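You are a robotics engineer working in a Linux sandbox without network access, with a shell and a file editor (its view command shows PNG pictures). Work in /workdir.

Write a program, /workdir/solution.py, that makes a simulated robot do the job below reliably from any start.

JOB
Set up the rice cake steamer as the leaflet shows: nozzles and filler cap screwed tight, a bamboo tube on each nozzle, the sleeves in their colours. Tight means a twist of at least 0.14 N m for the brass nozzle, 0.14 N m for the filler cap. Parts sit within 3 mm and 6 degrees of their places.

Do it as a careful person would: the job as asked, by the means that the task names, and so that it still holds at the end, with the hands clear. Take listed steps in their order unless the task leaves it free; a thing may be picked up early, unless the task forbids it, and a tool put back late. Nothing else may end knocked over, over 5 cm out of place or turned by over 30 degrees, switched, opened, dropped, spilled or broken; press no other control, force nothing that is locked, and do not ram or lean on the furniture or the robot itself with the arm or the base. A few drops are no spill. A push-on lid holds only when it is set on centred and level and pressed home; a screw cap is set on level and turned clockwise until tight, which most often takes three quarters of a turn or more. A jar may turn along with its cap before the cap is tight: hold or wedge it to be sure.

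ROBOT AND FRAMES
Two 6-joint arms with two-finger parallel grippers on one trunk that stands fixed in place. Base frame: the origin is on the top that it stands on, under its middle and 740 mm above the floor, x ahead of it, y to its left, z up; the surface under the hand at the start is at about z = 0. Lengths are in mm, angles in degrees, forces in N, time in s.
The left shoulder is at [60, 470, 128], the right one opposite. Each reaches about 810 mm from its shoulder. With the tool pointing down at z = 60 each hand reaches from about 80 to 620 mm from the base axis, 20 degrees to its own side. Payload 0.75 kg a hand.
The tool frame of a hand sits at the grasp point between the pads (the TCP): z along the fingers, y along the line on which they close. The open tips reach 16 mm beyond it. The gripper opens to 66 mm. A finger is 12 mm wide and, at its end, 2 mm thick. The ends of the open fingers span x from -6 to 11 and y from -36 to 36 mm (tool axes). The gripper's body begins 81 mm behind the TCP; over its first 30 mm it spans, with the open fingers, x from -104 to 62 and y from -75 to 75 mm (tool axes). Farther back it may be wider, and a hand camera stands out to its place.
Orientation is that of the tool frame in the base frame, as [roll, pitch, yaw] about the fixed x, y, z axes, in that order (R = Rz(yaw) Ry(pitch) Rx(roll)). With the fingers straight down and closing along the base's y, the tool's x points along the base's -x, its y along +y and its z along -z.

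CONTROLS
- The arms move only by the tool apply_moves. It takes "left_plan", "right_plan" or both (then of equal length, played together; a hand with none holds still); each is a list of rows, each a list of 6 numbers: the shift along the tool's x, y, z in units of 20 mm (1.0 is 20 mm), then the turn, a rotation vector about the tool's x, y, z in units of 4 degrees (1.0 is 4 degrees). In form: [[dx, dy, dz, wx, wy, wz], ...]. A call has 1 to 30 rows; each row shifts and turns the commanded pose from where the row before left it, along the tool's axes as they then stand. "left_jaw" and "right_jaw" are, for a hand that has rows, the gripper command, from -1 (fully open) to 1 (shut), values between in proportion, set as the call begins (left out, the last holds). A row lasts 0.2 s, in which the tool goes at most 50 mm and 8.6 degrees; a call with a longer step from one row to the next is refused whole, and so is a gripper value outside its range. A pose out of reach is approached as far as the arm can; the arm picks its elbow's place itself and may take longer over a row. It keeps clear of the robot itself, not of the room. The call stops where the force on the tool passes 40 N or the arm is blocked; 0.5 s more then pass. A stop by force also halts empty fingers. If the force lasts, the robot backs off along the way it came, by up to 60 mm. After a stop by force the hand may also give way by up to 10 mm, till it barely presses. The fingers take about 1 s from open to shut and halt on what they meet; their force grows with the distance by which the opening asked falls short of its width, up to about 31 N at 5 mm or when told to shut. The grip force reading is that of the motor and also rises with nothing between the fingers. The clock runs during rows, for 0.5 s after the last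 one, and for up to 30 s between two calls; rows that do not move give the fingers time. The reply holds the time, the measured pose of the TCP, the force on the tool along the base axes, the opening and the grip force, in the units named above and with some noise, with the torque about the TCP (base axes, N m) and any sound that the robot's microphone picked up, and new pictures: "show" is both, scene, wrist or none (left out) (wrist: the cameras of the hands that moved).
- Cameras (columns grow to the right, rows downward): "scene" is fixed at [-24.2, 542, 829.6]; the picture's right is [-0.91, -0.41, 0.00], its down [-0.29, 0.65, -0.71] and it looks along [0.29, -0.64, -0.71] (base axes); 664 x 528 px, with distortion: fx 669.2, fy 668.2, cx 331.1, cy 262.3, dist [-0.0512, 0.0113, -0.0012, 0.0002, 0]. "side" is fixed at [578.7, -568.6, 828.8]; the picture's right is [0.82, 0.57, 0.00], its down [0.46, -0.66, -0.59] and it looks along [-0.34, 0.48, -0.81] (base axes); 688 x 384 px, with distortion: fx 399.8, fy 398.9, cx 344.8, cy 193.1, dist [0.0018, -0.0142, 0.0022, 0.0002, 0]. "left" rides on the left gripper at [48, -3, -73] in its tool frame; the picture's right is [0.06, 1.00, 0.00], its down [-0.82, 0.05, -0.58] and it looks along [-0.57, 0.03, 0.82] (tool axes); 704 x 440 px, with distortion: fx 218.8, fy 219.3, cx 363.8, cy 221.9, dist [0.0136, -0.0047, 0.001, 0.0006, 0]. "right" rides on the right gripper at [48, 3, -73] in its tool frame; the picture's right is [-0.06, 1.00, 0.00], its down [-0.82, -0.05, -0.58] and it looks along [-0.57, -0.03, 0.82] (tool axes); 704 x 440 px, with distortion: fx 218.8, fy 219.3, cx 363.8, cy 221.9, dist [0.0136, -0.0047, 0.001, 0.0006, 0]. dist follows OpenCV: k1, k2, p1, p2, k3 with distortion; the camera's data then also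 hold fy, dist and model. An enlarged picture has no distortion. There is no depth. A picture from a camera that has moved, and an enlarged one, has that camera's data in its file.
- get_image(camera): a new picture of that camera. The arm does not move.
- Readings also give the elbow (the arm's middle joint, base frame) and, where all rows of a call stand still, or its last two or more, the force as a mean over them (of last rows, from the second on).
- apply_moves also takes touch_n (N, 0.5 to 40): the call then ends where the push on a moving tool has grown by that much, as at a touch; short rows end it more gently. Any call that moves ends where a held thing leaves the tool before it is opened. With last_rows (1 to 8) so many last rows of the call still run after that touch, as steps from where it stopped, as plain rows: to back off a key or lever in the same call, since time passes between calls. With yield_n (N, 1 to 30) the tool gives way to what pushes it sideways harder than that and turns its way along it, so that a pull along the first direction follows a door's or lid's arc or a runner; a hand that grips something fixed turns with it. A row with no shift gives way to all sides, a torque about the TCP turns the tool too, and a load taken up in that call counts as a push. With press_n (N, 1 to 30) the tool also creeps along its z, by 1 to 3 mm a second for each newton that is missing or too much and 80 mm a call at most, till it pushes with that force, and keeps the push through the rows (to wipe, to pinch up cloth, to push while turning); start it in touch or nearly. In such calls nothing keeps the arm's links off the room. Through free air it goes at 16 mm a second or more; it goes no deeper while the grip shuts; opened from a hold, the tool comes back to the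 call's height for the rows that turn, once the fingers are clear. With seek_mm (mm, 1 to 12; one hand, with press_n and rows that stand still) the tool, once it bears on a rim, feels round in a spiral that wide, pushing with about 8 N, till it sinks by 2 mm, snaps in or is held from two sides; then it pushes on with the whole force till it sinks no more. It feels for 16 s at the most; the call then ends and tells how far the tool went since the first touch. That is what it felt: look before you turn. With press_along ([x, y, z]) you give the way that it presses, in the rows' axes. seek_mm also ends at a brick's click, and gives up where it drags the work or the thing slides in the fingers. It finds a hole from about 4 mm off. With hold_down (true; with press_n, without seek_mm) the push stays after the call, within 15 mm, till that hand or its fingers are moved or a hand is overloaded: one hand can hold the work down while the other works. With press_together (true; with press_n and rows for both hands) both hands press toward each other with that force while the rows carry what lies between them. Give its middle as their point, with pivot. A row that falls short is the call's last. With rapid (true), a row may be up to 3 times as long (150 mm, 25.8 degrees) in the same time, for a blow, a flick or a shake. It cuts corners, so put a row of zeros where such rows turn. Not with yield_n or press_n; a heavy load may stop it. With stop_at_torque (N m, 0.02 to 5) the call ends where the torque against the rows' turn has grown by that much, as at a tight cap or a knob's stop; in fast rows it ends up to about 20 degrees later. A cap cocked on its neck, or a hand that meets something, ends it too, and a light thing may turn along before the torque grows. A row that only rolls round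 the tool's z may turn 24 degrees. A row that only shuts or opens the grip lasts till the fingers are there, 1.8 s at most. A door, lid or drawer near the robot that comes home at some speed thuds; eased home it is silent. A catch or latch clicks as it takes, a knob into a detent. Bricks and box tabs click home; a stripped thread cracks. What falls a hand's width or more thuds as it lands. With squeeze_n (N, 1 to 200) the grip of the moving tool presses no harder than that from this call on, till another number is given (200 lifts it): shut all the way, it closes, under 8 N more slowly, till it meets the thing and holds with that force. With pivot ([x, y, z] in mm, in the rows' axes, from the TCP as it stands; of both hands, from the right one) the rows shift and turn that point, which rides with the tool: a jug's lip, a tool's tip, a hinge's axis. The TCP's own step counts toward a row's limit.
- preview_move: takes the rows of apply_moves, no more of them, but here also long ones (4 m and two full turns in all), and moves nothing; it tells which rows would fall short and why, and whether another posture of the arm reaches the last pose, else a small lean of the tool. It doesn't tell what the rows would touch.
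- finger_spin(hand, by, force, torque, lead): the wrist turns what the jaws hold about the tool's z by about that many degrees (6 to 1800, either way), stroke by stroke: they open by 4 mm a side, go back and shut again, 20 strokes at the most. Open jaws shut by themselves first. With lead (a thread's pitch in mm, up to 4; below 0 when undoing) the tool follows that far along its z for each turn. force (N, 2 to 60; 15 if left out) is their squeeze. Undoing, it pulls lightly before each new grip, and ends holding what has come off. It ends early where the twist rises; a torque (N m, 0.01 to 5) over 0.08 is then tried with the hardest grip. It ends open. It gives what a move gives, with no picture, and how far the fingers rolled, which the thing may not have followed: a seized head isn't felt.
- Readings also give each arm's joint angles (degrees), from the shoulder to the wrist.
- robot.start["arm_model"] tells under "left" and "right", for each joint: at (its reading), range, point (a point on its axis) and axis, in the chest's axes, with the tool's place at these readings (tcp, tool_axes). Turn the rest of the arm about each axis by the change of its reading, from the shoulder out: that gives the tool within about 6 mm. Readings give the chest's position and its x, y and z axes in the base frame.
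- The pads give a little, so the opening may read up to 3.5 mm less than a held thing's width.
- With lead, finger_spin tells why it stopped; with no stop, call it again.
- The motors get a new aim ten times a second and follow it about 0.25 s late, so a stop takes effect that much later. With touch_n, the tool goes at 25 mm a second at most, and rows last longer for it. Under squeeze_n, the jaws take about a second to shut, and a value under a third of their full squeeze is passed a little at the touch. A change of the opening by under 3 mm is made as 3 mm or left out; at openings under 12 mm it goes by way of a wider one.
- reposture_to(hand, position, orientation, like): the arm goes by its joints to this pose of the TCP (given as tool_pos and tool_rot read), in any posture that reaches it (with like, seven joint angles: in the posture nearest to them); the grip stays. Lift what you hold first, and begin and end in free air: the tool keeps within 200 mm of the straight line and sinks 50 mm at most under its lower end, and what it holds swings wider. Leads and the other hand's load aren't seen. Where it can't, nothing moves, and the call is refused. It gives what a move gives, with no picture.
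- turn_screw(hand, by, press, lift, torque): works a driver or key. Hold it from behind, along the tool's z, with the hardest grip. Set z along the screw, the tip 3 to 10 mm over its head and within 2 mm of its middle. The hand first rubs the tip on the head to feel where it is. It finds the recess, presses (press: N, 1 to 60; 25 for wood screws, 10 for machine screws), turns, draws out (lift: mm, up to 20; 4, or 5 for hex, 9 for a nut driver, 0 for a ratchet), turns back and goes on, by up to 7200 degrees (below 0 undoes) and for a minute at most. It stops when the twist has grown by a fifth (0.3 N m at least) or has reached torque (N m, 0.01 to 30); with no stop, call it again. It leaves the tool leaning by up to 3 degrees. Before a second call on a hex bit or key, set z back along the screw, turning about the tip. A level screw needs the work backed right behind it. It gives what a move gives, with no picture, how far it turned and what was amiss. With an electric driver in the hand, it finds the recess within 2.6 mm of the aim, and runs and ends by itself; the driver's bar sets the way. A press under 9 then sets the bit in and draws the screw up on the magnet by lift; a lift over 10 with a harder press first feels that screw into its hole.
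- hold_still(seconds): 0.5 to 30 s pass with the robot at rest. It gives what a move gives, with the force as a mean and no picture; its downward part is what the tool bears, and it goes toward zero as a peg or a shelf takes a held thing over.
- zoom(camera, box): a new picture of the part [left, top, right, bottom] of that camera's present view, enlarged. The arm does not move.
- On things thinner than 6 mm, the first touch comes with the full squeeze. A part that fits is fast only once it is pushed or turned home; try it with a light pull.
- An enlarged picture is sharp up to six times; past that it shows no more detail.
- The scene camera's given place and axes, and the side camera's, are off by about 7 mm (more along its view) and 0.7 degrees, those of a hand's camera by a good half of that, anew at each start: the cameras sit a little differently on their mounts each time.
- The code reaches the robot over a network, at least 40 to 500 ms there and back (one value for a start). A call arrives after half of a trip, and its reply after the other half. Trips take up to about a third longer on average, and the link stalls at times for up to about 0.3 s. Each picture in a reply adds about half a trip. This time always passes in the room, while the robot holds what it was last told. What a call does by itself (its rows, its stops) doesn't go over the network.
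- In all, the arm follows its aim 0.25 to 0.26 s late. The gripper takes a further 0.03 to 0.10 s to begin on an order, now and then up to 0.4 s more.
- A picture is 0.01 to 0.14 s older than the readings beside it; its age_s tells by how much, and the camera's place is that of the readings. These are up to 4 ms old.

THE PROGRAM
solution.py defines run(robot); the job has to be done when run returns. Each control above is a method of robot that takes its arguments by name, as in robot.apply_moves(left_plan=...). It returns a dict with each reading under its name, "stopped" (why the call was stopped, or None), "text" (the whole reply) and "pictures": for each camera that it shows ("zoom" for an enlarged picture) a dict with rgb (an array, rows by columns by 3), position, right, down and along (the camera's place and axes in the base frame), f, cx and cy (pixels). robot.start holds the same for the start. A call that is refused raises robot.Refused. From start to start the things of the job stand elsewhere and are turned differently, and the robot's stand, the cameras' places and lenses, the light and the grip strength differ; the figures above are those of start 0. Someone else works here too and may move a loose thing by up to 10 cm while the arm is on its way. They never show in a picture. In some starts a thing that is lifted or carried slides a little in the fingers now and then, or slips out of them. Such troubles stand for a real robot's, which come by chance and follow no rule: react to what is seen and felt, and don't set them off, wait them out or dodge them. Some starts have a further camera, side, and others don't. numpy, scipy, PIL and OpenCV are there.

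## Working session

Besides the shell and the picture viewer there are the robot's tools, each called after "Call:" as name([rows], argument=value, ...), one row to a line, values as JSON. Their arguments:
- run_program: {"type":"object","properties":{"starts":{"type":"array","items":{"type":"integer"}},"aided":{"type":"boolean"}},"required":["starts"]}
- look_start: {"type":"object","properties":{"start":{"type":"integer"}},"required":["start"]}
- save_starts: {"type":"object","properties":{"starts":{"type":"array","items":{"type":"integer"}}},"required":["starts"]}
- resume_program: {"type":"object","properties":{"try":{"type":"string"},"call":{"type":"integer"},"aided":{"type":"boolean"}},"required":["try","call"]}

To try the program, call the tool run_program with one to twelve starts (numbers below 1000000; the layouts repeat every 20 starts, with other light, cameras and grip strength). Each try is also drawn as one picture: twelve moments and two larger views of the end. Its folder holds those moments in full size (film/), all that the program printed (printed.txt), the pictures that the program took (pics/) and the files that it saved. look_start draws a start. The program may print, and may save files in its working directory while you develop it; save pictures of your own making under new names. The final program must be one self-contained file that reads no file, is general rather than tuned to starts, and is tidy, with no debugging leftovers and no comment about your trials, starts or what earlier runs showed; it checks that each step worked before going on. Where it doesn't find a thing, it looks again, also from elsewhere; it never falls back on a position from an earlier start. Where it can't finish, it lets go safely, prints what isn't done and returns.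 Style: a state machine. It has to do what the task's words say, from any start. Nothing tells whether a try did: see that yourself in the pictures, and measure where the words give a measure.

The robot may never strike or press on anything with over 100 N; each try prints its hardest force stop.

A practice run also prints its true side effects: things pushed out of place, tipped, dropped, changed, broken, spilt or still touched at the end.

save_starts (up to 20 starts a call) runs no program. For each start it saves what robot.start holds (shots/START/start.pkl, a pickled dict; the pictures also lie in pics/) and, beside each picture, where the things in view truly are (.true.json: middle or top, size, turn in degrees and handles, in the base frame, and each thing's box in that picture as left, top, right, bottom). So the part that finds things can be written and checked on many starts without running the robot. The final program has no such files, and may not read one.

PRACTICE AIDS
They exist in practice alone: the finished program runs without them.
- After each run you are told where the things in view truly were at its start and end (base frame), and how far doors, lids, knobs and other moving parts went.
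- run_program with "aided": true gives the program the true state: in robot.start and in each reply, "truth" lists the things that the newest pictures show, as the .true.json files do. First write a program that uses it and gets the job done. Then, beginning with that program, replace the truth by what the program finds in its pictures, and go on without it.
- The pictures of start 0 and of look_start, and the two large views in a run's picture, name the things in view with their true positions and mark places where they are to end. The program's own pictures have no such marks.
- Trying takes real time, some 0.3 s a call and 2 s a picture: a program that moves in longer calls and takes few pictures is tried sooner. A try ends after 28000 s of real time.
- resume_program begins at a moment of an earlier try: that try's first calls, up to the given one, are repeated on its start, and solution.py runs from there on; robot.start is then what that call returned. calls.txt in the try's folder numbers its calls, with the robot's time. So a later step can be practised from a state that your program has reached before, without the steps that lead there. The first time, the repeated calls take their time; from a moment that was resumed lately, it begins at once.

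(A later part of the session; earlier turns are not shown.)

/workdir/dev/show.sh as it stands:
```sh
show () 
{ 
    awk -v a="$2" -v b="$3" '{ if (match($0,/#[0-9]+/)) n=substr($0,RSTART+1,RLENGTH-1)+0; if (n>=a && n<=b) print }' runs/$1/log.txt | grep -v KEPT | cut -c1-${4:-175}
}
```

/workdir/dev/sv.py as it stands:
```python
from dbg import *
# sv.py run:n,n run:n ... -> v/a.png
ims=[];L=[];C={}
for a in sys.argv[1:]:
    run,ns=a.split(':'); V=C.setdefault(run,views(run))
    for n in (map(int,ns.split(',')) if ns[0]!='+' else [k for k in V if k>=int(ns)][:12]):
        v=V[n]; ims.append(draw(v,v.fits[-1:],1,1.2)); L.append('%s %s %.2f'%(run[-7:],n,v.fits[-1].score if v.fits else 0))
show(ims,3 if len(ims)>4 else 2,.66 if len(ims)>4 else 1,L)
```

```bash
cd /workdir; . dev/show.sh; show 026_start512 273 306 | grep -v "^ *fit.* 0\.[3-6]"; echo;  show 026_start500 540 571 | grep -v "^ *fit.* 0\.[3-6]"
```

```text
  SETBACK injected drop of the nozzle #273 t520
> recover #273 t520
 jaws 0 l [271.8  62.2 145.9] F[-2.  3. -0.] tw-0.04 o0.0
 jaws 46.0 l [271.6  62.7 146.4] F[-1.  2. -1.] tw0.03 o46.5
 > withdraw #276 t525 left
 > withdraw #276 t525 right
> choose #276 t525
> take_hold #276 t525
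 > inspect #276 t525 left nozzle
  travel l [237.8  51.7 180.4] F[ 1. -4.  2.] tw0.01 o66.1 [ -83.   22.   75.   33.   89. -102.]
  > sight_boiler #277 t529 left
   fit #278 0.82 n337 rot [-0.   0.   0.1] d [-0.3 -0.1  0.1] at [320.   77.3   0.1] tilt 0.0 | steamer boil [ 2. -6.  6.] tilt 0
 > approach #278 t529 left nozzle
  travel l [271.9  64.1 162.4] F[-2.  3. -5.] tw0.00 o45.8 [-63.  20.  72.  -2.  86. 150.]
  glide l [270.7  63.3 136.3] F[  5. -10.   2.] tw-0.07 o45.8 miss [ 0.1 -0.2  1.9] rot [-0.1  0.1 -0.4] 
  glide l [269.6  63.9 129.2] F[  5. -10.   2.] tw-0.01 o45.8 miss [-1.   0.5 -5.1] rot [-0.   0.2 -0.4] 
  glide l [270.2  63.1 136.2] F[-2.  6. -4.] tw0.01 o45.8 miss [-0.4 -0.4  1.8] rot [-0.1  0.   0.1] 
  glide l [270.7  64.2 134.1] F[-4.  7. -1.] tw0.02 o45.8 miss [ 0.1  0.7 -0.2] rot [ 0.2 -0.1  0.1] 
  > follow #284 t544 left nozzle
  glide l [268.2  63.9 100.6] F[ 0. -1.  3.] tw0.04 o45.8 miss [-1.6  0.8 -0.8] rot [ 0.1 -0.2 -0. ] 
  glide l [268.9  63.1  93.1] F[ 0. -1.  4.] tw-0.04 o45.8 miss [-0.9 -0.1 -1.2] rot [ 0.3  0.3 -0. ] 
  > grasp #287 t549 left nozzle
   jaws 0 l [269.3  63.5  92. ] F[ 1. -2.  6.] tw0.00 o30.8
 SETBACK the left arm stopped in row 18 (left hand): the held thing left the tool #289 t554
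> recover #289 t554
 jaws 46.0 l [246.9  55.   90.4] F[-1. -0. -1.] tw-0.01 o46.2
 > withdraw #291 t557 left
  glide l [246.5  56.4  94.5] F[ 1. -2. -6.] tw0.01 o46.2 miss [-0.4  1.4 -3.9] rot [0.4 0.1 0. ] 
  glide l [246.7  54.4 134. ] F[ 3. -7. -4.] tw0.01 o46.2 miss [-0.2 -0.6  1.5] rot [ 0.1 -0.1  0.1] 
 > withdraw #293 t561 right
> choose #293 t561
> take_hold #293 t561
 > inspect #293 t561 left nozzle
  travel l [236.2 108.1 230.5] F[  5. -10.   4.] tw0.09 o66.1 [-70.  -4.  94.   9.  70. -29.]
  > sight_boiler #294 t563 left
   fit #295 0.87 n338 rot [-0.  -0.1  0.9] d [ 0.7 -6.4  0.2] at [320.   70.5   0.2] tilt 0.1 | steamer boil [ 1. -7.  6.] tilt 0
 > approach #295 t563 left nozzle
  travel l [272.1  49.8 171.5] F[-6. 12. -5.] tw0.02 o45.8 [-64.  22.  68.  -2.  86. 150.]
  glide l [272.7  50.3 133.8] F[ 0. -1.  3.] tw-0.03 o45.8 miss [ 0.6  0.3 -1.2] rot [-0.  -0.1 -0.1] 
  > follow #297 t573 left nozzle
   fit #298 0.77 n242 rot [ 0.1 -0.1  0. ] d [-0.8 -0.   0.1] at [271.2  49.9  84.7] tilt 0.8 | brass nozzle [ 2. -5.  0.] tilt 0
  glide l [272.3  50.7 101.5] F[ 0. -0.  4.] tw0.04 o45.8 miss [ 1.   0.6 -0.5] rot [ 0.5  0.2 -0. ] 
  glide l [270.1  49.9  93.2] F[  5. -11.  -0.] tw-0.05 o45.8 miss [-1.2 -0.1 -1.8] rot [ 0.1  0.1 -0.1] 
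  glide l [269.6  50.4  94. ] F[ 1. -0. -5.] tw-0.03 o45.8 miss [-1.7  0.4 -1. ] rot [0.1 0.3 0.1] 
  glide l [274.1  50.   96.8] F[-3.  5. -3.] tw0.02 o45.8 miss [ 2.8 -0.1  1.7] rot [-0.1 -0.5  0. ] 
  > grasp #302 t580 left nozzle
   jaws 0 l [273.2  49.5  96.9] F[-1.  1. -1.] tw0.00 o30.4
 SETBACK the left arm stopped in row 6 (left hand): the held thing left the tool #304 t584
> recover #304 t584
 jaws 46.0 l [290.5  58.9  98.7] F[-1.  2. -1.] tw-0.05 o45.8
 > withdraw #306 t586 left
  glide l [290.5  59.7 105.5] F[ 2. -2. -6.] tw0.01 o45.8 miss [-0.   0.9 -1.2] rot [ 0.1 -0.1  0. ] 
  glide l [290.5  58.8 138.9] F[ 2. -2. -5.] tw-0.01 o45.8 miss [-0.1 -0.  -1.8] rot [0.3 0.3 0.1] 

> set_on #543 t943
 > carry #543 t943 right
  travel r [ 399.9 -105.5  203.1] F[-7. -6. -3.] tw0.05 o29.6 [ 45.   7.  89.   7.  53. -21.]
 > sight_held #545 t954 right
 > sight_boiler #546 t954 right
 > sight_seat #547 t954 right
 > enter #548 t954 right
  glide r [ 403.7 -104.6  175.6] F[0. 2. 5.] tw0.08 o29.6 miss [1.3 0.7 0.9] rot [ 0.1 -0.1 -0.1] 
  > sight_held #549 t957 right
   fit #550 0.89 n85 rot [-0.2  0.1 -0. ] d [0.1 0.1 0.1] at [ 404.1 -104.2  130. ] tilt 0.2 | bamboo tube [ 1.  1. -2.] tilt 0
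  glide r [ 402.1 -105.7  167.5] F[3. 4. 4.] tw0.06 o29.6 miss [-0.2 -0.7 -0.1] rot [-0.3 -0.1  0.1] 
  glide r [ 401.9 -105.3  162.1] F[1. 1. 4.] tw0.06 o29.6 miss [-0.4 -0.1 -0.5] rot [ 0.1 -0.1 -0.1] 
  glide r [ 403.1 -104.4  156.6] F[-0. -0.  8.] tw0.07 o29.6 miss [0.6 0.9 1. ] rot [0.2 0.  0.2] 
  glide r [ 402.5 -104.5  156.4] F[10.  8.  3.] tw-0.13 o29.6 miss [0.1 0.7 0.8] rot [ 0.4 -0.6  0. ] f4
> fasten #554 t963
 > push #554 t963 right tube
  glide r [ 402.3 -105.3  154.3] F[-4. -4. 10.] tw-0.15 o29.6 miss [-0.4  0.1 -2.1] rot [-0.1  0.4 -0.5] f9
  glide r [ 402.3 -105.7  154.2] F[ 6.  7. 10.] tw-0.04 o29.6 miss [-0.4 -0.2 -0.1] rot [ 0.1  0.6 -0.1] f10
  glide r [ 401.6 -106.8  153.8] F[ 7.  6. 15.] tw-0.17 o29.6 miss [-1.1 -1.4 -0.5] rot [-0.2  0.2  0.1] f13
  glide r [ 402.3 -106.1  144.6] F[ 1.  0. 18.] tw-0.11 o29.6 miss [-0.4 -0.7 -9.2] rot [-0.7  0.8 -0.1] f16
  glide r [ 402.1 -106.6  144.2] F[ 5.  5. 15.] tw-0.13 o29.6 miss [-0.6 -1.2 -0.3] rot [-0.2  0.4 -0.1] f17
  glide r [ 401.3 -106.7  139.5] F[ 5.  1. 24.] tw-0.05 o29.6 miss [-1.4 -1.3 -4.8] rot [-0.4  0.6 -0.1] f20
  glide r [ 401.6 -106.8  138.9] F[ 0. -2. 25.] tw-0.06 o29.6 miss [-1.1 -1.3 -0.6] rot [-0.3  0.6 -0.2] f21
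  glide r [ 401.9 -106.7  137.5] F[ 0. -2. 30.] tw-0.27 o29.6 miss [-0.8 -1.3 -1.4] rot [-0.2  0.4 -0.3] f24
  glide r [ 401.9 -106.7  137.4] F[-2. -3. 34.] tw-0.20 o29.6 miss [-0.8 -1.3 -0.1] rot [-0.2  0.4 -0.3] f27
  glide r [ 402.  -106.8  137.4] F[-8. -9. 29.] tw-0.12 o29.6 miss [-0.7 -1.3 -0. ] rot [-0.   0.4 -0. ] f30
  SETBACK the right arm stopped in row 2 (right hand): the force on the tool passed its limit at 44 N (the readings are from after the stop) #565 t977
  jaws 45.0 r [ 402.7 -106.7  138.2] F[-2. -2. -2.] tw-0.01 o44.7
 > withdraw #567 t979 right
  glide r [ 400.9 -107.8  142.4] F[ 1. -0. -6.] tw-0.06 o44.7 miss [-1.8 -1.1 -3.8] rot [-0.1  0.2  0.2] 
  glide r [ 402.9 -107.8  224.6] F[ 1.  1. -6.] tw-0.04 o44.7 miss [ 0.2 -1.   2.4] rot [ 0.4 -0.  -0.2] 
> check #569 t983
 > inspect #569 t983 right tube
  travel r [ 409.8 -162.6  257.2] F[-13.  -8.  -8.] tw-0.01 o65.5 [ 34.  22.  55.  16. 101. -83.]
  > sight_boiler #570 t988 right
  fit #571 0.91 n106 rot [-0.7  0.1  0. ] d [0.2 1.  0.7] at [ 402.8 -106.    94.2] tilt 1.0 | bamboo tube [-0.  0. -1.] tilt 1
  fit #571 0.92 n108 rot [-0.6  0.1  0. ] d [ 0.2  0.9 -2.2] at [ 402.8 -106.    94.3] tilt 0.9 | bamboo tube [-0.  0. -1.] tilt 1
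 MISFIT the tube 1 0.29 off [0.2 0.3 0.8] tilt 0.6
> choose #571 t988
 SETBACK the tube can't be brought to its place #571 t988
> recover #571 t988
 > withdraw #571 t988 left
 > withdraw #571 t988 right
> choose #571 t988
 SETBACK the tube can't be brought to its place #571 t988
> recover #571 t988
 > withdraw #571 t988 left
 > withdraw #571 t988 right
> choose #571 t988
 SETBACK the tube can't be brought to its place #571 t988
> recover #571 t988
 > withdraw #571 t988 left
 > withdraw #571 t988 right
> choose #571 t988
 SETBACK the tube can't be brought to its place #571 t988
> recover #571 t988
 > withdraw #571 t988 left
 > withdraw #571 t988 right
> choose #571 t988
 SETBACK the tube can't be brought to its place #571 t988
> recover #571 t988
 > withdraw #571 t988 left
 > withdraw #571 t988 right
> choose #571 t988
 SETBACK the tube can't be brought to its place #571 t988
> recover #571 t988
 > withdraw #571 t988 left
 > withdraw #571 t988 right
> choose #571 t988
 SETBACK the tube can't be brought to its place #571 t988
> recover #571 t988
 > withdraw #571 t988 left
 > withdraw #571 t988 right
> choose #571 t988
 SETBACK the tube can't be brought to its place #571 t988
> recover #571 t988
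 > withdraw #571 t988 left
 > withdraw #571 t988 right
> choose #571 t988
 SETBACK the tube can't be brought to its place #571 t988
> recover #571 t988
 > withdraw #571 t988 left
 > withdraw #571 t988 right
> choose #571 t988
 SETBACK the tube can't be brought to its place #571 t988
> recover #571 t988
 > withdraw #571 t988 left
 > withdraw #571 t988 right
> choose #571 t988
 SETBACK the tube can't be brought to its place #571 t988
> recover #571 t988
 > withdraw #571 t988 left
 > withdraw #571 t988 right
> choose #571 t988
 SETBACK the tube can't be brought to its place #571 t988
> recover #571 t988
 > withdraw #571 t988 left
 > withdraw #571 t988 right
> choose #571 t988
 SETBACK the tube can't be brought to its place #571 t988
> give_up #571 t988
 > withdraw #571 t988 left
 > withdraw #571 t988 right
 travel r [ 246.7 -394.2  313.2] F[6. 2. 5.] tw0.03 o65.5 [ 20. -27.  98.   0. 109.   0.]
```

```bash
cd /workdir; . dev/show.sh; sed -n 286,291p runs/026_start512/calls.txt | cut -c1-300; show 026_start512 306 335 | grep -v "^ *fit.* 0\.[3-6]"; grep -n "MISFIT" runs/026_start512/log.txt | head -8
```

```text
286 547.2 s apply_moves
287 548.6 s apply_moves
288 549.8 s apply_moves
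289 554.4 s apply_moves
290 555.5 s apply_moves
291 557.1 s apply_moves
 > withdraw #306 t586 left
  glide l [290.5  59.7 105.5] F[ 2. -2. -6.] tw0.01 o45.8 miss [-0.   0.9 -1.2] rot [ 0.1 -0.1  0. ] 
  glide l [290.5  58.8 138.9] F[ 2. -2. -5.] tw-0.01 o45.8 miss [-0.1 -0.  -1.8] rot [0.3 0.3 0.1] 
 > withdraw #308 t590 right
> choose #308 t590
> take_hold #308 t590
 > inspect #308 t590 left nozzle
  travel l [340.5 118.2 226.3] F[ 3. -2. -4.] tw0.01 o65.8 [-44.  13.  71. -21.  88.  78.]
  > sight_boiler #309 t592 left
   fit #310 0.88 n344 rot [-0.   0.  -0.7] d [-1.  -0.6 -0.1] at [318.1  70.   -0.1] tilt 0.1 | steamer boil [ 2. -6.  7.] tilt 0
 > approach #310 t592 left nozzle
  travel l [266.9  52.5 172.6] F[-5. 10. -3.] tw0.01 o45.8 [-64.  22.  68.  -1.  88. 150.]
  glide l [270.5  48.6 134.6] F[ 0. -1.  3.] tw0.00 o45.8 miss [ 0.9 -1.8  0.1] rot [-0.3 -0.2 -0.3] 
  > follow #312 t599 left nozzle
  glide l [269.4  50.4 100.6] F[ 0. -1.  5.] tw0.02 o45.8 miss [-0.3  0.2 -0.8] rot [ 0.3  0.  -0.4] 
  glide l [269.5  49.7  94.9] F[-0.  1.  4.] tw-0.03 o45.8 miss [-0.2 -0.6  0.5] rot [0.2 0.1 0. ] 
  > grasp #315 t603 left nozzle
   jaws 0 l [270.3  50.4  94.4] F[ 2. -4.  9.] tw0.06 o31.5
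 roll -311.7 q6 -161.8 l [269.8  50.4  94.7] F[-2.  4. -2.] tw0.06 o31.5
> fasten #317 t610
 > screw #317 t610 left nozzle
  roll 323.8 q6 160.9 l [270.3  50.3  92.7] F[-1.  3.  3.] tw0.07 o31.5
  > regrip #319 t619 left nozzle
   jaws 46.0 l [269.6  50.4  92.6] F[-0.  0.  1.] tw-0.00 o46.5
   roll -323.4 q6 -161.5 l [268.5  50.7  91.4] F[ 1. -2.  1.] tw0.00 o46.5
   > follow #322 t625 left nozzle
   glide l [268.8  51.9  90.4] F[  6. -14.   0.] tw0.03 o46.5 miss [-0.7  0.9 -2.3] rot [ 0.4 -0.  -0. ] 
   glide l [270.3  50.9  92.6] F[ 0. -2. -5.] tw0.01 o46.5 miss [ 0.8 -0.1 -0.1] rot [ 0.1 -0.2  0.1] 
   > grasp #325 t629 left nozzle
    jaws 0 l [270.1  50.3  93.7] F[-1. -1. -3.] tw0.02 o31.5
  roll 323.4 q6 161.3 l [270.6  50.3  92.2] F[-2.  4. -0.] tw0.03 o31.1
  > regrip #328 t639 left nozzle
   jaws 46.0 l [270.5  50.4  92.1] F[ 3. -7.  2.] tw-0.04 o46.2
   roll -323.9 q6 -161.9 l [269.8  51.1  92. ] F[-1.  1. -0.] tw-0.06 o46.2
   > follow #331 t645 left nozzle
    fit #332 0.80 n239 rot [-0.1 -0.   0. ] d [0.  0.2 1. ] at [269.6  51.1  81.4] tilt 0.1 | brass nozzle [ 1. -6.  0.] tilt 0
   glide l [269.5  51.6  90.7] F[-4.  7. -0.] tw-0.00 o46.2 miss [-0.   0.5 -0.1] rot [-0.1 -0.  -0. ] 
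   > grasp #333 t647 left nozzle
    jaws 0 l [269.9  51.6  90.7] F[ 0. -1.  5.] tw-0.07 o30.8
  roll 323.9 q6 161.6 l [268.5  52.3  88.9] F[-1.  1.  6.] tw0.07 o30.4
269: MISFIT the cap 3 0.03 off [ 0.1 -0.  -0.4] tilt 0.1
367: MISFIT the nozzle 1 0.17 off [-0.1 -0.1 -0. ] tilt 1.0
467: MISFIT the nozzle 0 0.07 off [ 0.1  0.2 -0.7] tilt 0.2
638: MISFIT the nozzle 2 0.08 off [ 0.   0.  -0.1] tilt 0.5
931: MISFIT the tube 0 0.12 off [-0.1 -0.4 -0.6] tilt 0.5
1003: MISFIT the tube 2 0.21 off [0.3 0.3 0.5] tilt 0.3
1068: MISFIT the tube 1 0.17 off [ 0.1 -0.3  0.4] tilt 0.4
1131: MISFIT the tube 0 0.24 off [ 0.7  0.  -0.5] tilt 0.9
```

```bash
cd /workdir/dev; python3 sv.py 026_start512:278,285,295,298,308 026_start514:74
```

```text
Traceback (most recent call last):
  File "/workdir/dev/sv.py", line 7, in <module>
    v=V[n]; ims.append(draw(v,v.fits[-1:],1,1.2)); L.append('%s %s %.2f'%(run[-7:],n,v.fits[-1].score if v.fits else 0))
      ~^^^
  File "/workdir/dev/dbg.py", line 86, in __getitem__
    v=dict.__getitem__(s,n)
KeyError: 308
```

```bash
cd /workdir; . dev/show.sh; show 026_start515 538 1060 | grep "fit.*bamboo tube" | awk '{s=$0; sub(/.*\| bamboo tube \[/,"",s); split(s,a,/[] ]+/); gsub(/[][]/,"",s); n=split(s,b," "); if (b[1]*b[1]+b[2]*b[2]+b[3]*b[3]<250 && $NF>80) print}' | sort -k3,3r | head -24 | cut -c1-150; echo; show 026_start507 525 622 | grep "fit.*bamboo tube" | awk '{s=$0; sub(/.*\| bamboo tube \[/,"",s); gsub(/[][]/,"",s); n=split(s,b," "); if (b[1]*b[1]+b[2]*b[2]+b[3]*b[3]<250 && $3>0.6) print}' | grep " at \[ *3[67].* -[789][0-9]\." | head; show 026_start507 706 716 | tail -12
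```

```text
   fit #1060 0.74 n166 rot [ 0.1  0.2 -3.1] d [ 0.2  7.2 -1.6] at [ 140.8 -143.9   18.9] tilt 91.8 | bamboo tube [-8.  3. -0.] tilt 92
   fit #1060 0.74 n166 rot [-0.1 -0.1 -3.3] d [ 0.5  7.2 -1.7] at [ 141.  -144.4   19.5] tilt 92.1 | bamboo tube [-8.  3. -0.] tilt 92
   fit #543 0.74 n65 rot [  2.1   0.9 106.6] d [-162.3  -69.    -1.2] at [ 142.2 -142.9   16. ] tilt 90.1 | bamboo tube [-9.  3.  1.] tilt 92
   fit #754 0.68 n36 rot [ 0.3  0.4 30.8] d [34.4 49.2 -1.6] at [  40.3 -103.1   20.2] tilt 92.4 | bamboo tube [-13.  -8.  -1.] tilt 92
   fit #543 0.66 n69 rot [ 0.5  0.5 54. ] d [-69.5 -70.4  -1.8] at [ 140.1 -148.1   17.9] tilt 91.3 | bamboo tube [-8.  4.  0.] tilt 92
   fit #755 0.66 n152 rot [-0.4 -1.6  4.6] d [-2.2 -7.8  2.2] at [ 145.1 -135.6   26.3] tilt 93.7 | bamboo tube [-12.  -4.  -6.] tilt 92
   fit #543 0.65 n82 rot [ 0.1  0.3 17.5] d [21.2 29.3 -3.2] at [  35.5 -118.4   18.4] tilt 92.3 | bamboo tube [-9.  3.  1.] tilt 92
   fit #755 0.65 n126 rot [ -0.6  -3.2 -10.1] d [ -6.4 -19.5   0. ] at [  35.3 -114.2   14.8] tilt 88.8 | bamboo tube [-8.  2.  1.] tilt 92
   fit #807 0.65 n65 rot [ -0.1  -0.1 145.9] d [211.7  24.5   0. ] at [  31.2 -122.5   20.7] tilt 91.9 | bamboo tube [-5.  5. -2.] tilt 92
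   fit #543 0.64 n78 rot [-1.1 -2.3 18.2] d [21.9 28.2  0.3] at [  35.6 -114.4   16.4] tilt 89.5 | bamboo tube [-8.  4.  0.] tilt 92
   fit #1059 0.63 n46 rot [  0.    0.3 -11.4] d [15.4 20.8  0.9] at [ 142.2 -144.9   21.3] tilt 91.7 | bamboo tube [-8.  7. -3.] tilt 92
   fit #544 0.63 n134 rot [ 0.5  2.4 -1. ] d [-0.1  1.   1.1] at [ 142.  -142.5   17.3] tilt 89.5 | bamboo tube [-8.  3. -1.] tilt 92
   fit #544 0.63 n166 rot [-1.  -4.3 -2.1] d [-1.1 -1.4  2. ] at [  34.7 -116.2   14.5] tilt 87.6 | bamboo tube [-8.  3.  0.] tilt 92
   fit #546 0.63 n134 rot [ 0.6  2.4 -1.3] d [-0.5  1.9  0.3] at [ 141.9 -142.3   16.5] tilt 89.5 | bamboo tube [-8.  3.  0.] tilt 92
   fit #547 0.63 n135 rot [ 0.6  2.5 -1.1] d [0.6 2.2 1.1] at [ 142.  -142.5   17.1] tilt 89.5 | bamboo tube [-8.  3. -1.] tilt 92
   fit #755 0.63 n134 rot [-0.   0.2  8.6] d [ -7.3 -17.5  -2.6] at [ 141.2 -143.8   17.9] tilt 91.8 | bamboo tube [-8.  2.  1.] tilt 92
   fit #1059 0.62 n68 rot [-0.5 -1.1 17.1] d [19.2 28.4  1.3] at [  33.6 -118.4   20. ] tilt 90.8 | bamboo tube [-7.  4. -2.] tilt 92
   fit #545 0.62 n135 rot [ 0.6  2.5 -1. ] d [0.8 1.8 1.4] at [ 142.  -142.5   17.4] tilt 89.5 | bamboo tube [-8.  3. -1.] tilt 92
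   fit #546 0.62 n166 rot [-0.9 -3.9 -2.3] d [-1.5 -0.8  0.5] at [  34.9 -115.4   13.8] tilt 88.0 | bamboo tube [-8.  2.  1.] tilt 92
   fit #547 0.62 n158 rot [-0.   0.  -0.3] d [ 0.7  0.6 -1. ] at [  35.  -118.7   19.9] tilt 92.0 | bamboo tube [-9.  3. -1.] tilt 92
   fit #807 0.61 n60 rot [ 0.6  1.  25. ] d [24.9 40.  -0.6] at [  34.7 -108.7   22.7] tilt 93.2 | bamboo tube [-7. -2. -3.] tilt 92
   fit #545 0.60 n160 rot [ 0.   0.1 -0.2] d [ 0.8  0.1 -0. ] at [  34.9 -119.2   21.2] tilt 92.1 | bamboo tube [-9.  4. -2.] tilt 92
   fit #807 0.59 n47 rot [ 0.3  0.3 53.9] d [-68.7 -71.2   0.4] at [ 140.8 -149.1   20.5] tilt 91.6 | bamboo tube [-9.  5. -2.] tilt 92
   fit #543 0.58 n58 rot [-0.1  0.1 14.6] d [19.3 27.7  0.1] at [  35.  -120.8   21.1] tilt 92.0 | bamboo tube [-9.  3. -2.] tilt 92

> choose #713 t1464
> fetch #713 t1464
 > approach #713 t1464 right tube
  travel r [ 382.2 -370.4   80.6] F[11.  0. -3.] tw0.05 o44.5 [ -4.  16. 106.  34.  87.  46.]
  > sight #714 t1470 right tube
   fit #715 0.26 n129 rot [ 0.7  0.4 -0. ] d [12.7 21.4  0.4] at [ 367.6 -302.1   21.6] tilt 91.9 | bamboo tray [-37.  53. -11.] tilt 0
   SETBACK the tube is not where it was #715 t1470
> recover #715 t1470
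 > withdraw #715 t1470 left
 > withdraw #715 t1470 right
  glide r [ 381.3 -369.8   87.7] F[ 0.  0. -7.] tw0.04 o44.5 miss [-0.9  0.6 -1. ] rot [ 0.   0.2 -0.1] 
  glide r [ 380.3 -369.7  126.5] F[ 0.  0. -6.] tw0.01 o44.5 miss [-1.9  0.7 -2.1] rot [ 0.   0.4 -0.1] 
```

```bash
cd /workdir; . dev/show.sh; show 026_start507 525 612 | grep "fit" | sort -k3,3r | head -12 | cut -c1-150;  show 026_start507 525 625 | grep -B1 -A3 "spot_parts" | grep "fit\|travel" | head -14 | cut -c1-150; show 026_start507 610 640 | grep -v "^ *fit.* 0\.[3-6]" | head -30; cd dev; python3 sv.py 026_start515:543,544,1060 026_start507:715
```

```text
   fit #558 0.93 n65 rot [ 0.  0. -0.] d [ 1.2 -1.4  0.3] at [ 363.1 -337.4    2.3] tilt 0.0 | bamboo tube [-4.  0.  2.] tilt 0
   fit #599 0.93 n65 rot [-0.  0. -0.] d [-6.2 -0.3  0.3] at [ 451.8 -336.4    2.3] tilt 0.0 | bamboo tube [-3.  0.  2.] tilt 0
   fit #599 0.91 n65 rot [-0. -0. -0.] d [-0.5 -1.9  0.4] at [ 361.6 -337.9    2.4] tilt 0.0 | bamboo tube [-3.  1.  2.] tilt 0
   fit #533 0.90 n68 rot [0. 0. 0.] d [ 1.  -1.6  0.7] at [ 362.9 -337.5    2.7] tilt 0.0 | bamboo tube [-4.  1.  1.] tilt 0
   fit #558 0.86 n51 rot [-0.  0.  0.] d [-4.3  0.1  0.4] at [ 453.6 -335.9    2.4] tilt 0.0 | bamboo tube [-5. -0.  2.] tilt 0
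   fit #541 0.84 n19 rot [-0. -0. -0.] d [ 2.  -3.7 -0. ] at [ 364.  -339.7    2. ] tilt 0.0 | bamboo tube [-5.  3.  2.] tilt 0
   fit #577 0.84 n68 rot [0. 0. 0.] d [-5.2 -0.8  0.7] at [ 452.7 -336.8    2.7] tilt 0.0 | bamboo tube [-4.  1.  1.] tilt 0
   fit #550 0.83 n38 rot [ 0. -0. -0.] d [-0.  -2.7  0.4] at [ 362.1 -338.6    2.4] tilt 0.0 | bamboo tube [-3.  2.  2.] tilt 0
   fit #558 0.83 n21 rot [-0.3 -1.2 97.3] d [ 47.8 177.    0.7] at [ 434.2 -266.3   19.5] tilt 90.9 | yellow ratta [-33. -18.   5.] tilt 0
   fit #577 0.82 n66 rot [0. 0. 0.] d [ 0.6 -2.3  0.9] at [ 362.5 -338.3    2.9] tilt 0.1 | bamboo tube [-4.  1.  1.] tilt 0
   fit #530 0.81 n43 rot [ 0.  0. -0.] d [-5.  -0.6  0.8] at [ 453.  -336.6    2.8] tilt 0.0 | bamboo tube [-4.  1.  1.] tilt 0
   fit #537 0.81 n66 rot [ 0.  0. -0.] d [-4.4 -2.1  0.3] at [ 453.6 -338.1    2.3] tilt 0.0 | bamboo tube [-5.  2.  2.] tilt 0
  travel r [ 265.  -187.2  343.4] F[6. 8. 7.] tw-0.02 o66.1 [ 57. -12.  80.  -5.  93.  12.]
   fit #530 0.81 n43 rot [ 0.  0. -0.] d [-5.  -0.6  0.8] at [ 453.  -336.6    2.8] tilt 0.0 | bamboo tube [-4.  1.  1.] tilt 0
   fit #530 0.50 n42 rot [-0. -0. -0.] d [  6.8 -13.4  -0. ] at [ 560.8 -205.4    2. ] tilt 0.0 | yellow ratta [-113.  -51.  -33.] tilt 0
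   fit #530 0.50 n27 rot [-0. -0. -0.] d [ 0.9 14.1  0.1] at [ 554.9 -129.9    2.1] tilt 0.0 | brass nozzle [-136.   60.   39.] tilt 0
  travel r [ 165.8 -247.7  318.5] F[4. 6. 5.] tw-0.01 o66.1 [ 67. -22.  92.  -3. 106.  22.]
   fit #533 0.90 n68 rot [0. 0. 0.] d [ 1.  -1.6  0.7] at [ 362.9 -337.5    2.7] tilt 0.0 | bamboo tube [-4.  1.  1.] tilt 0
   fit #533 0.68 n26 rot [ 0. -0. -0.] d [ -3.9 -14.2  -0. ] at [ 358.1 -254.2    2. ] tilt 0.0 | red rattan s [ -0.  -3. -33.] tilt 0
   fit #533 0.65 n30 rot [-0. -0. -0.] d [ 8.3  4.9 -0. ] at [378.6 -24.3  77.3] tilt 0.0 | brass nozzle [ -4.  -1. -36.] tilt 0
  travel l [265.5  33.7 346. ] F[ -5.  15. -13.] tw-0.04 o66.1 [-69.  20.  38.  11. 104. -18.]
   fit #537 0.81 n66 rot [ 0.  0. -0.] d [-4.4 -2.1  0.3] at [ 453.6 -338.1    2.3] tilt 0.0 | bamboo tube [-5.  2.  2.] tilt 0
   fit #537 0.52 n64 rot [-0.  0.  0.] d [-5.1 -2.4  0.2] at [ 404.9 -194.4    2.2] tilt 0.0 | brass nozzle [-19.  69.  39.] tilt 0
   fit #537 0.50 n64 rot [ 0. -0. -0.] d [-23.9   6.    0.1] at [ 530.1 -138.     2.1] tilt 0.0 | brass nozzle [-111.   68.   39.] tilt 0
  travel l [170.   55.8 314.5] F[ 0. -4. -1.] tw0.01 o66.1 [-77.  16.  47.   6. 113. -29.]
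   fit #541 0.84 n19 rot [-0. -0. -0.] d [ 2.  -3.7 -0. ] at [ 364.  -339.7    2. ] tilt 0.0 | bamboo tube [-5.  3.  2.] tilt 0
  > spot_parts #610 t1277 left
  SETBACK not to be seen: the tube #610 t1277
> recover #610 t1277
 > withdraw #610 t1277 left
 > withdraw #610 t1277 right
> choose #610 t1277
> find_parts #610 t1277
 > search #610 t1277
  travel l [251.3 392.9 307.3] F[ 4. -2.  2.] tw0.04 o66.1 [-20. -27.  98.   0. 109.  -0.]
  travel r [ 258.6 -190.2  342.1] F[-2. -4. -4.] tw0.04 o66.1 [ 57. -12.  80.  -5.  93.  12.]
  > spot_parts #613 t1288 right
   fit #613 0.80 n50 rot [ 0.  0. -0.] d [-4.9 -0.7  0.8] at [ 453.  -336.7    2.8] tilt 0.0 | bamboo tube [-4.  1.  1.] tilt 0
  travel r [ 258.9 -398.8  306.6] F[7. 2. 6.] tw-0.07 o66.1 [ 20. -27.  98.   0. 109.   0.]
  travel l [265.5  37.6 342.5] F[ -5.  14. -10.] tw-0.04 o66.1 [-69.  20.  38.  11. 104. -18.]
  > spot_parts #619 t1309 left
  travel l [169.3  56.7 322.5] F[  4. -16.   8.] tw-0.02 o66.1 [-77.  16.  47.   6. 113. -29.]
  > spot_parts #624 t1320 left
   fit #624 0.81 n25 rot [-0. -0.  0.] d [ 1.8 -4.4  0. ] at [ 363.8 -340.4    2. ] tilt 0.0 | bamboo tube [-5.  3.  2.] tilt 0
   fit #624 0.70 n20 rot [ 0.  0. -0.] d [-6.6 23.2  0. ] at [ 451.4 -264.8    2. ] tilt 0.0 | yellow ratta [ -3.   9. -33.] tilt 0
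> choose #625 t1320
> fetch #625 t1320
 > approach #625 t1320 right tube
  travel l [247.3 394.3 309. ] F[ 6. -2.  4.] tw0.05 o66.1 [-20. -27.  98.   0. 109.  -0.]
  travel r [ 450.5 -337.4  165.3] F[0. 1. 5.] tw0.03 o45.1 [ 17.   1. 101.   3.  64. -13.]
  > sight #627 t1336 right tube
   fit #628 0.87 n106 rot [-0. -0. -0.] d [-0.2 -1.2 -0.5] at [ 450.8 -337.3    4.6] tilt 0.0 | bamboo tube [-2.  1. -1.] tilt 0
  glide r [ 452.4 -336.3  131. ] F[2. 1. 5.] tw-0.00 o45.1 miss [1.5 1.  2.4] rot [-0.1 -0.2 -0.2] 
  glide r [ 450.5 -335.9  128.3] F[10.  4.  1.] tw0.04 o45.1 miss [-0.3  1.4 -0.3] rot [ 0.   0.2 -0.2] 
  > sight #630 t1340 right tube
   fit #631 0.85 n148 rot [-0.   0.1  0. ] d [-0.  -0.2 -0.3] at [ 450.7 -337.5    4.3] tilt 0.1 | bamboo tube [-2.  1. -0.] tilt 0
```

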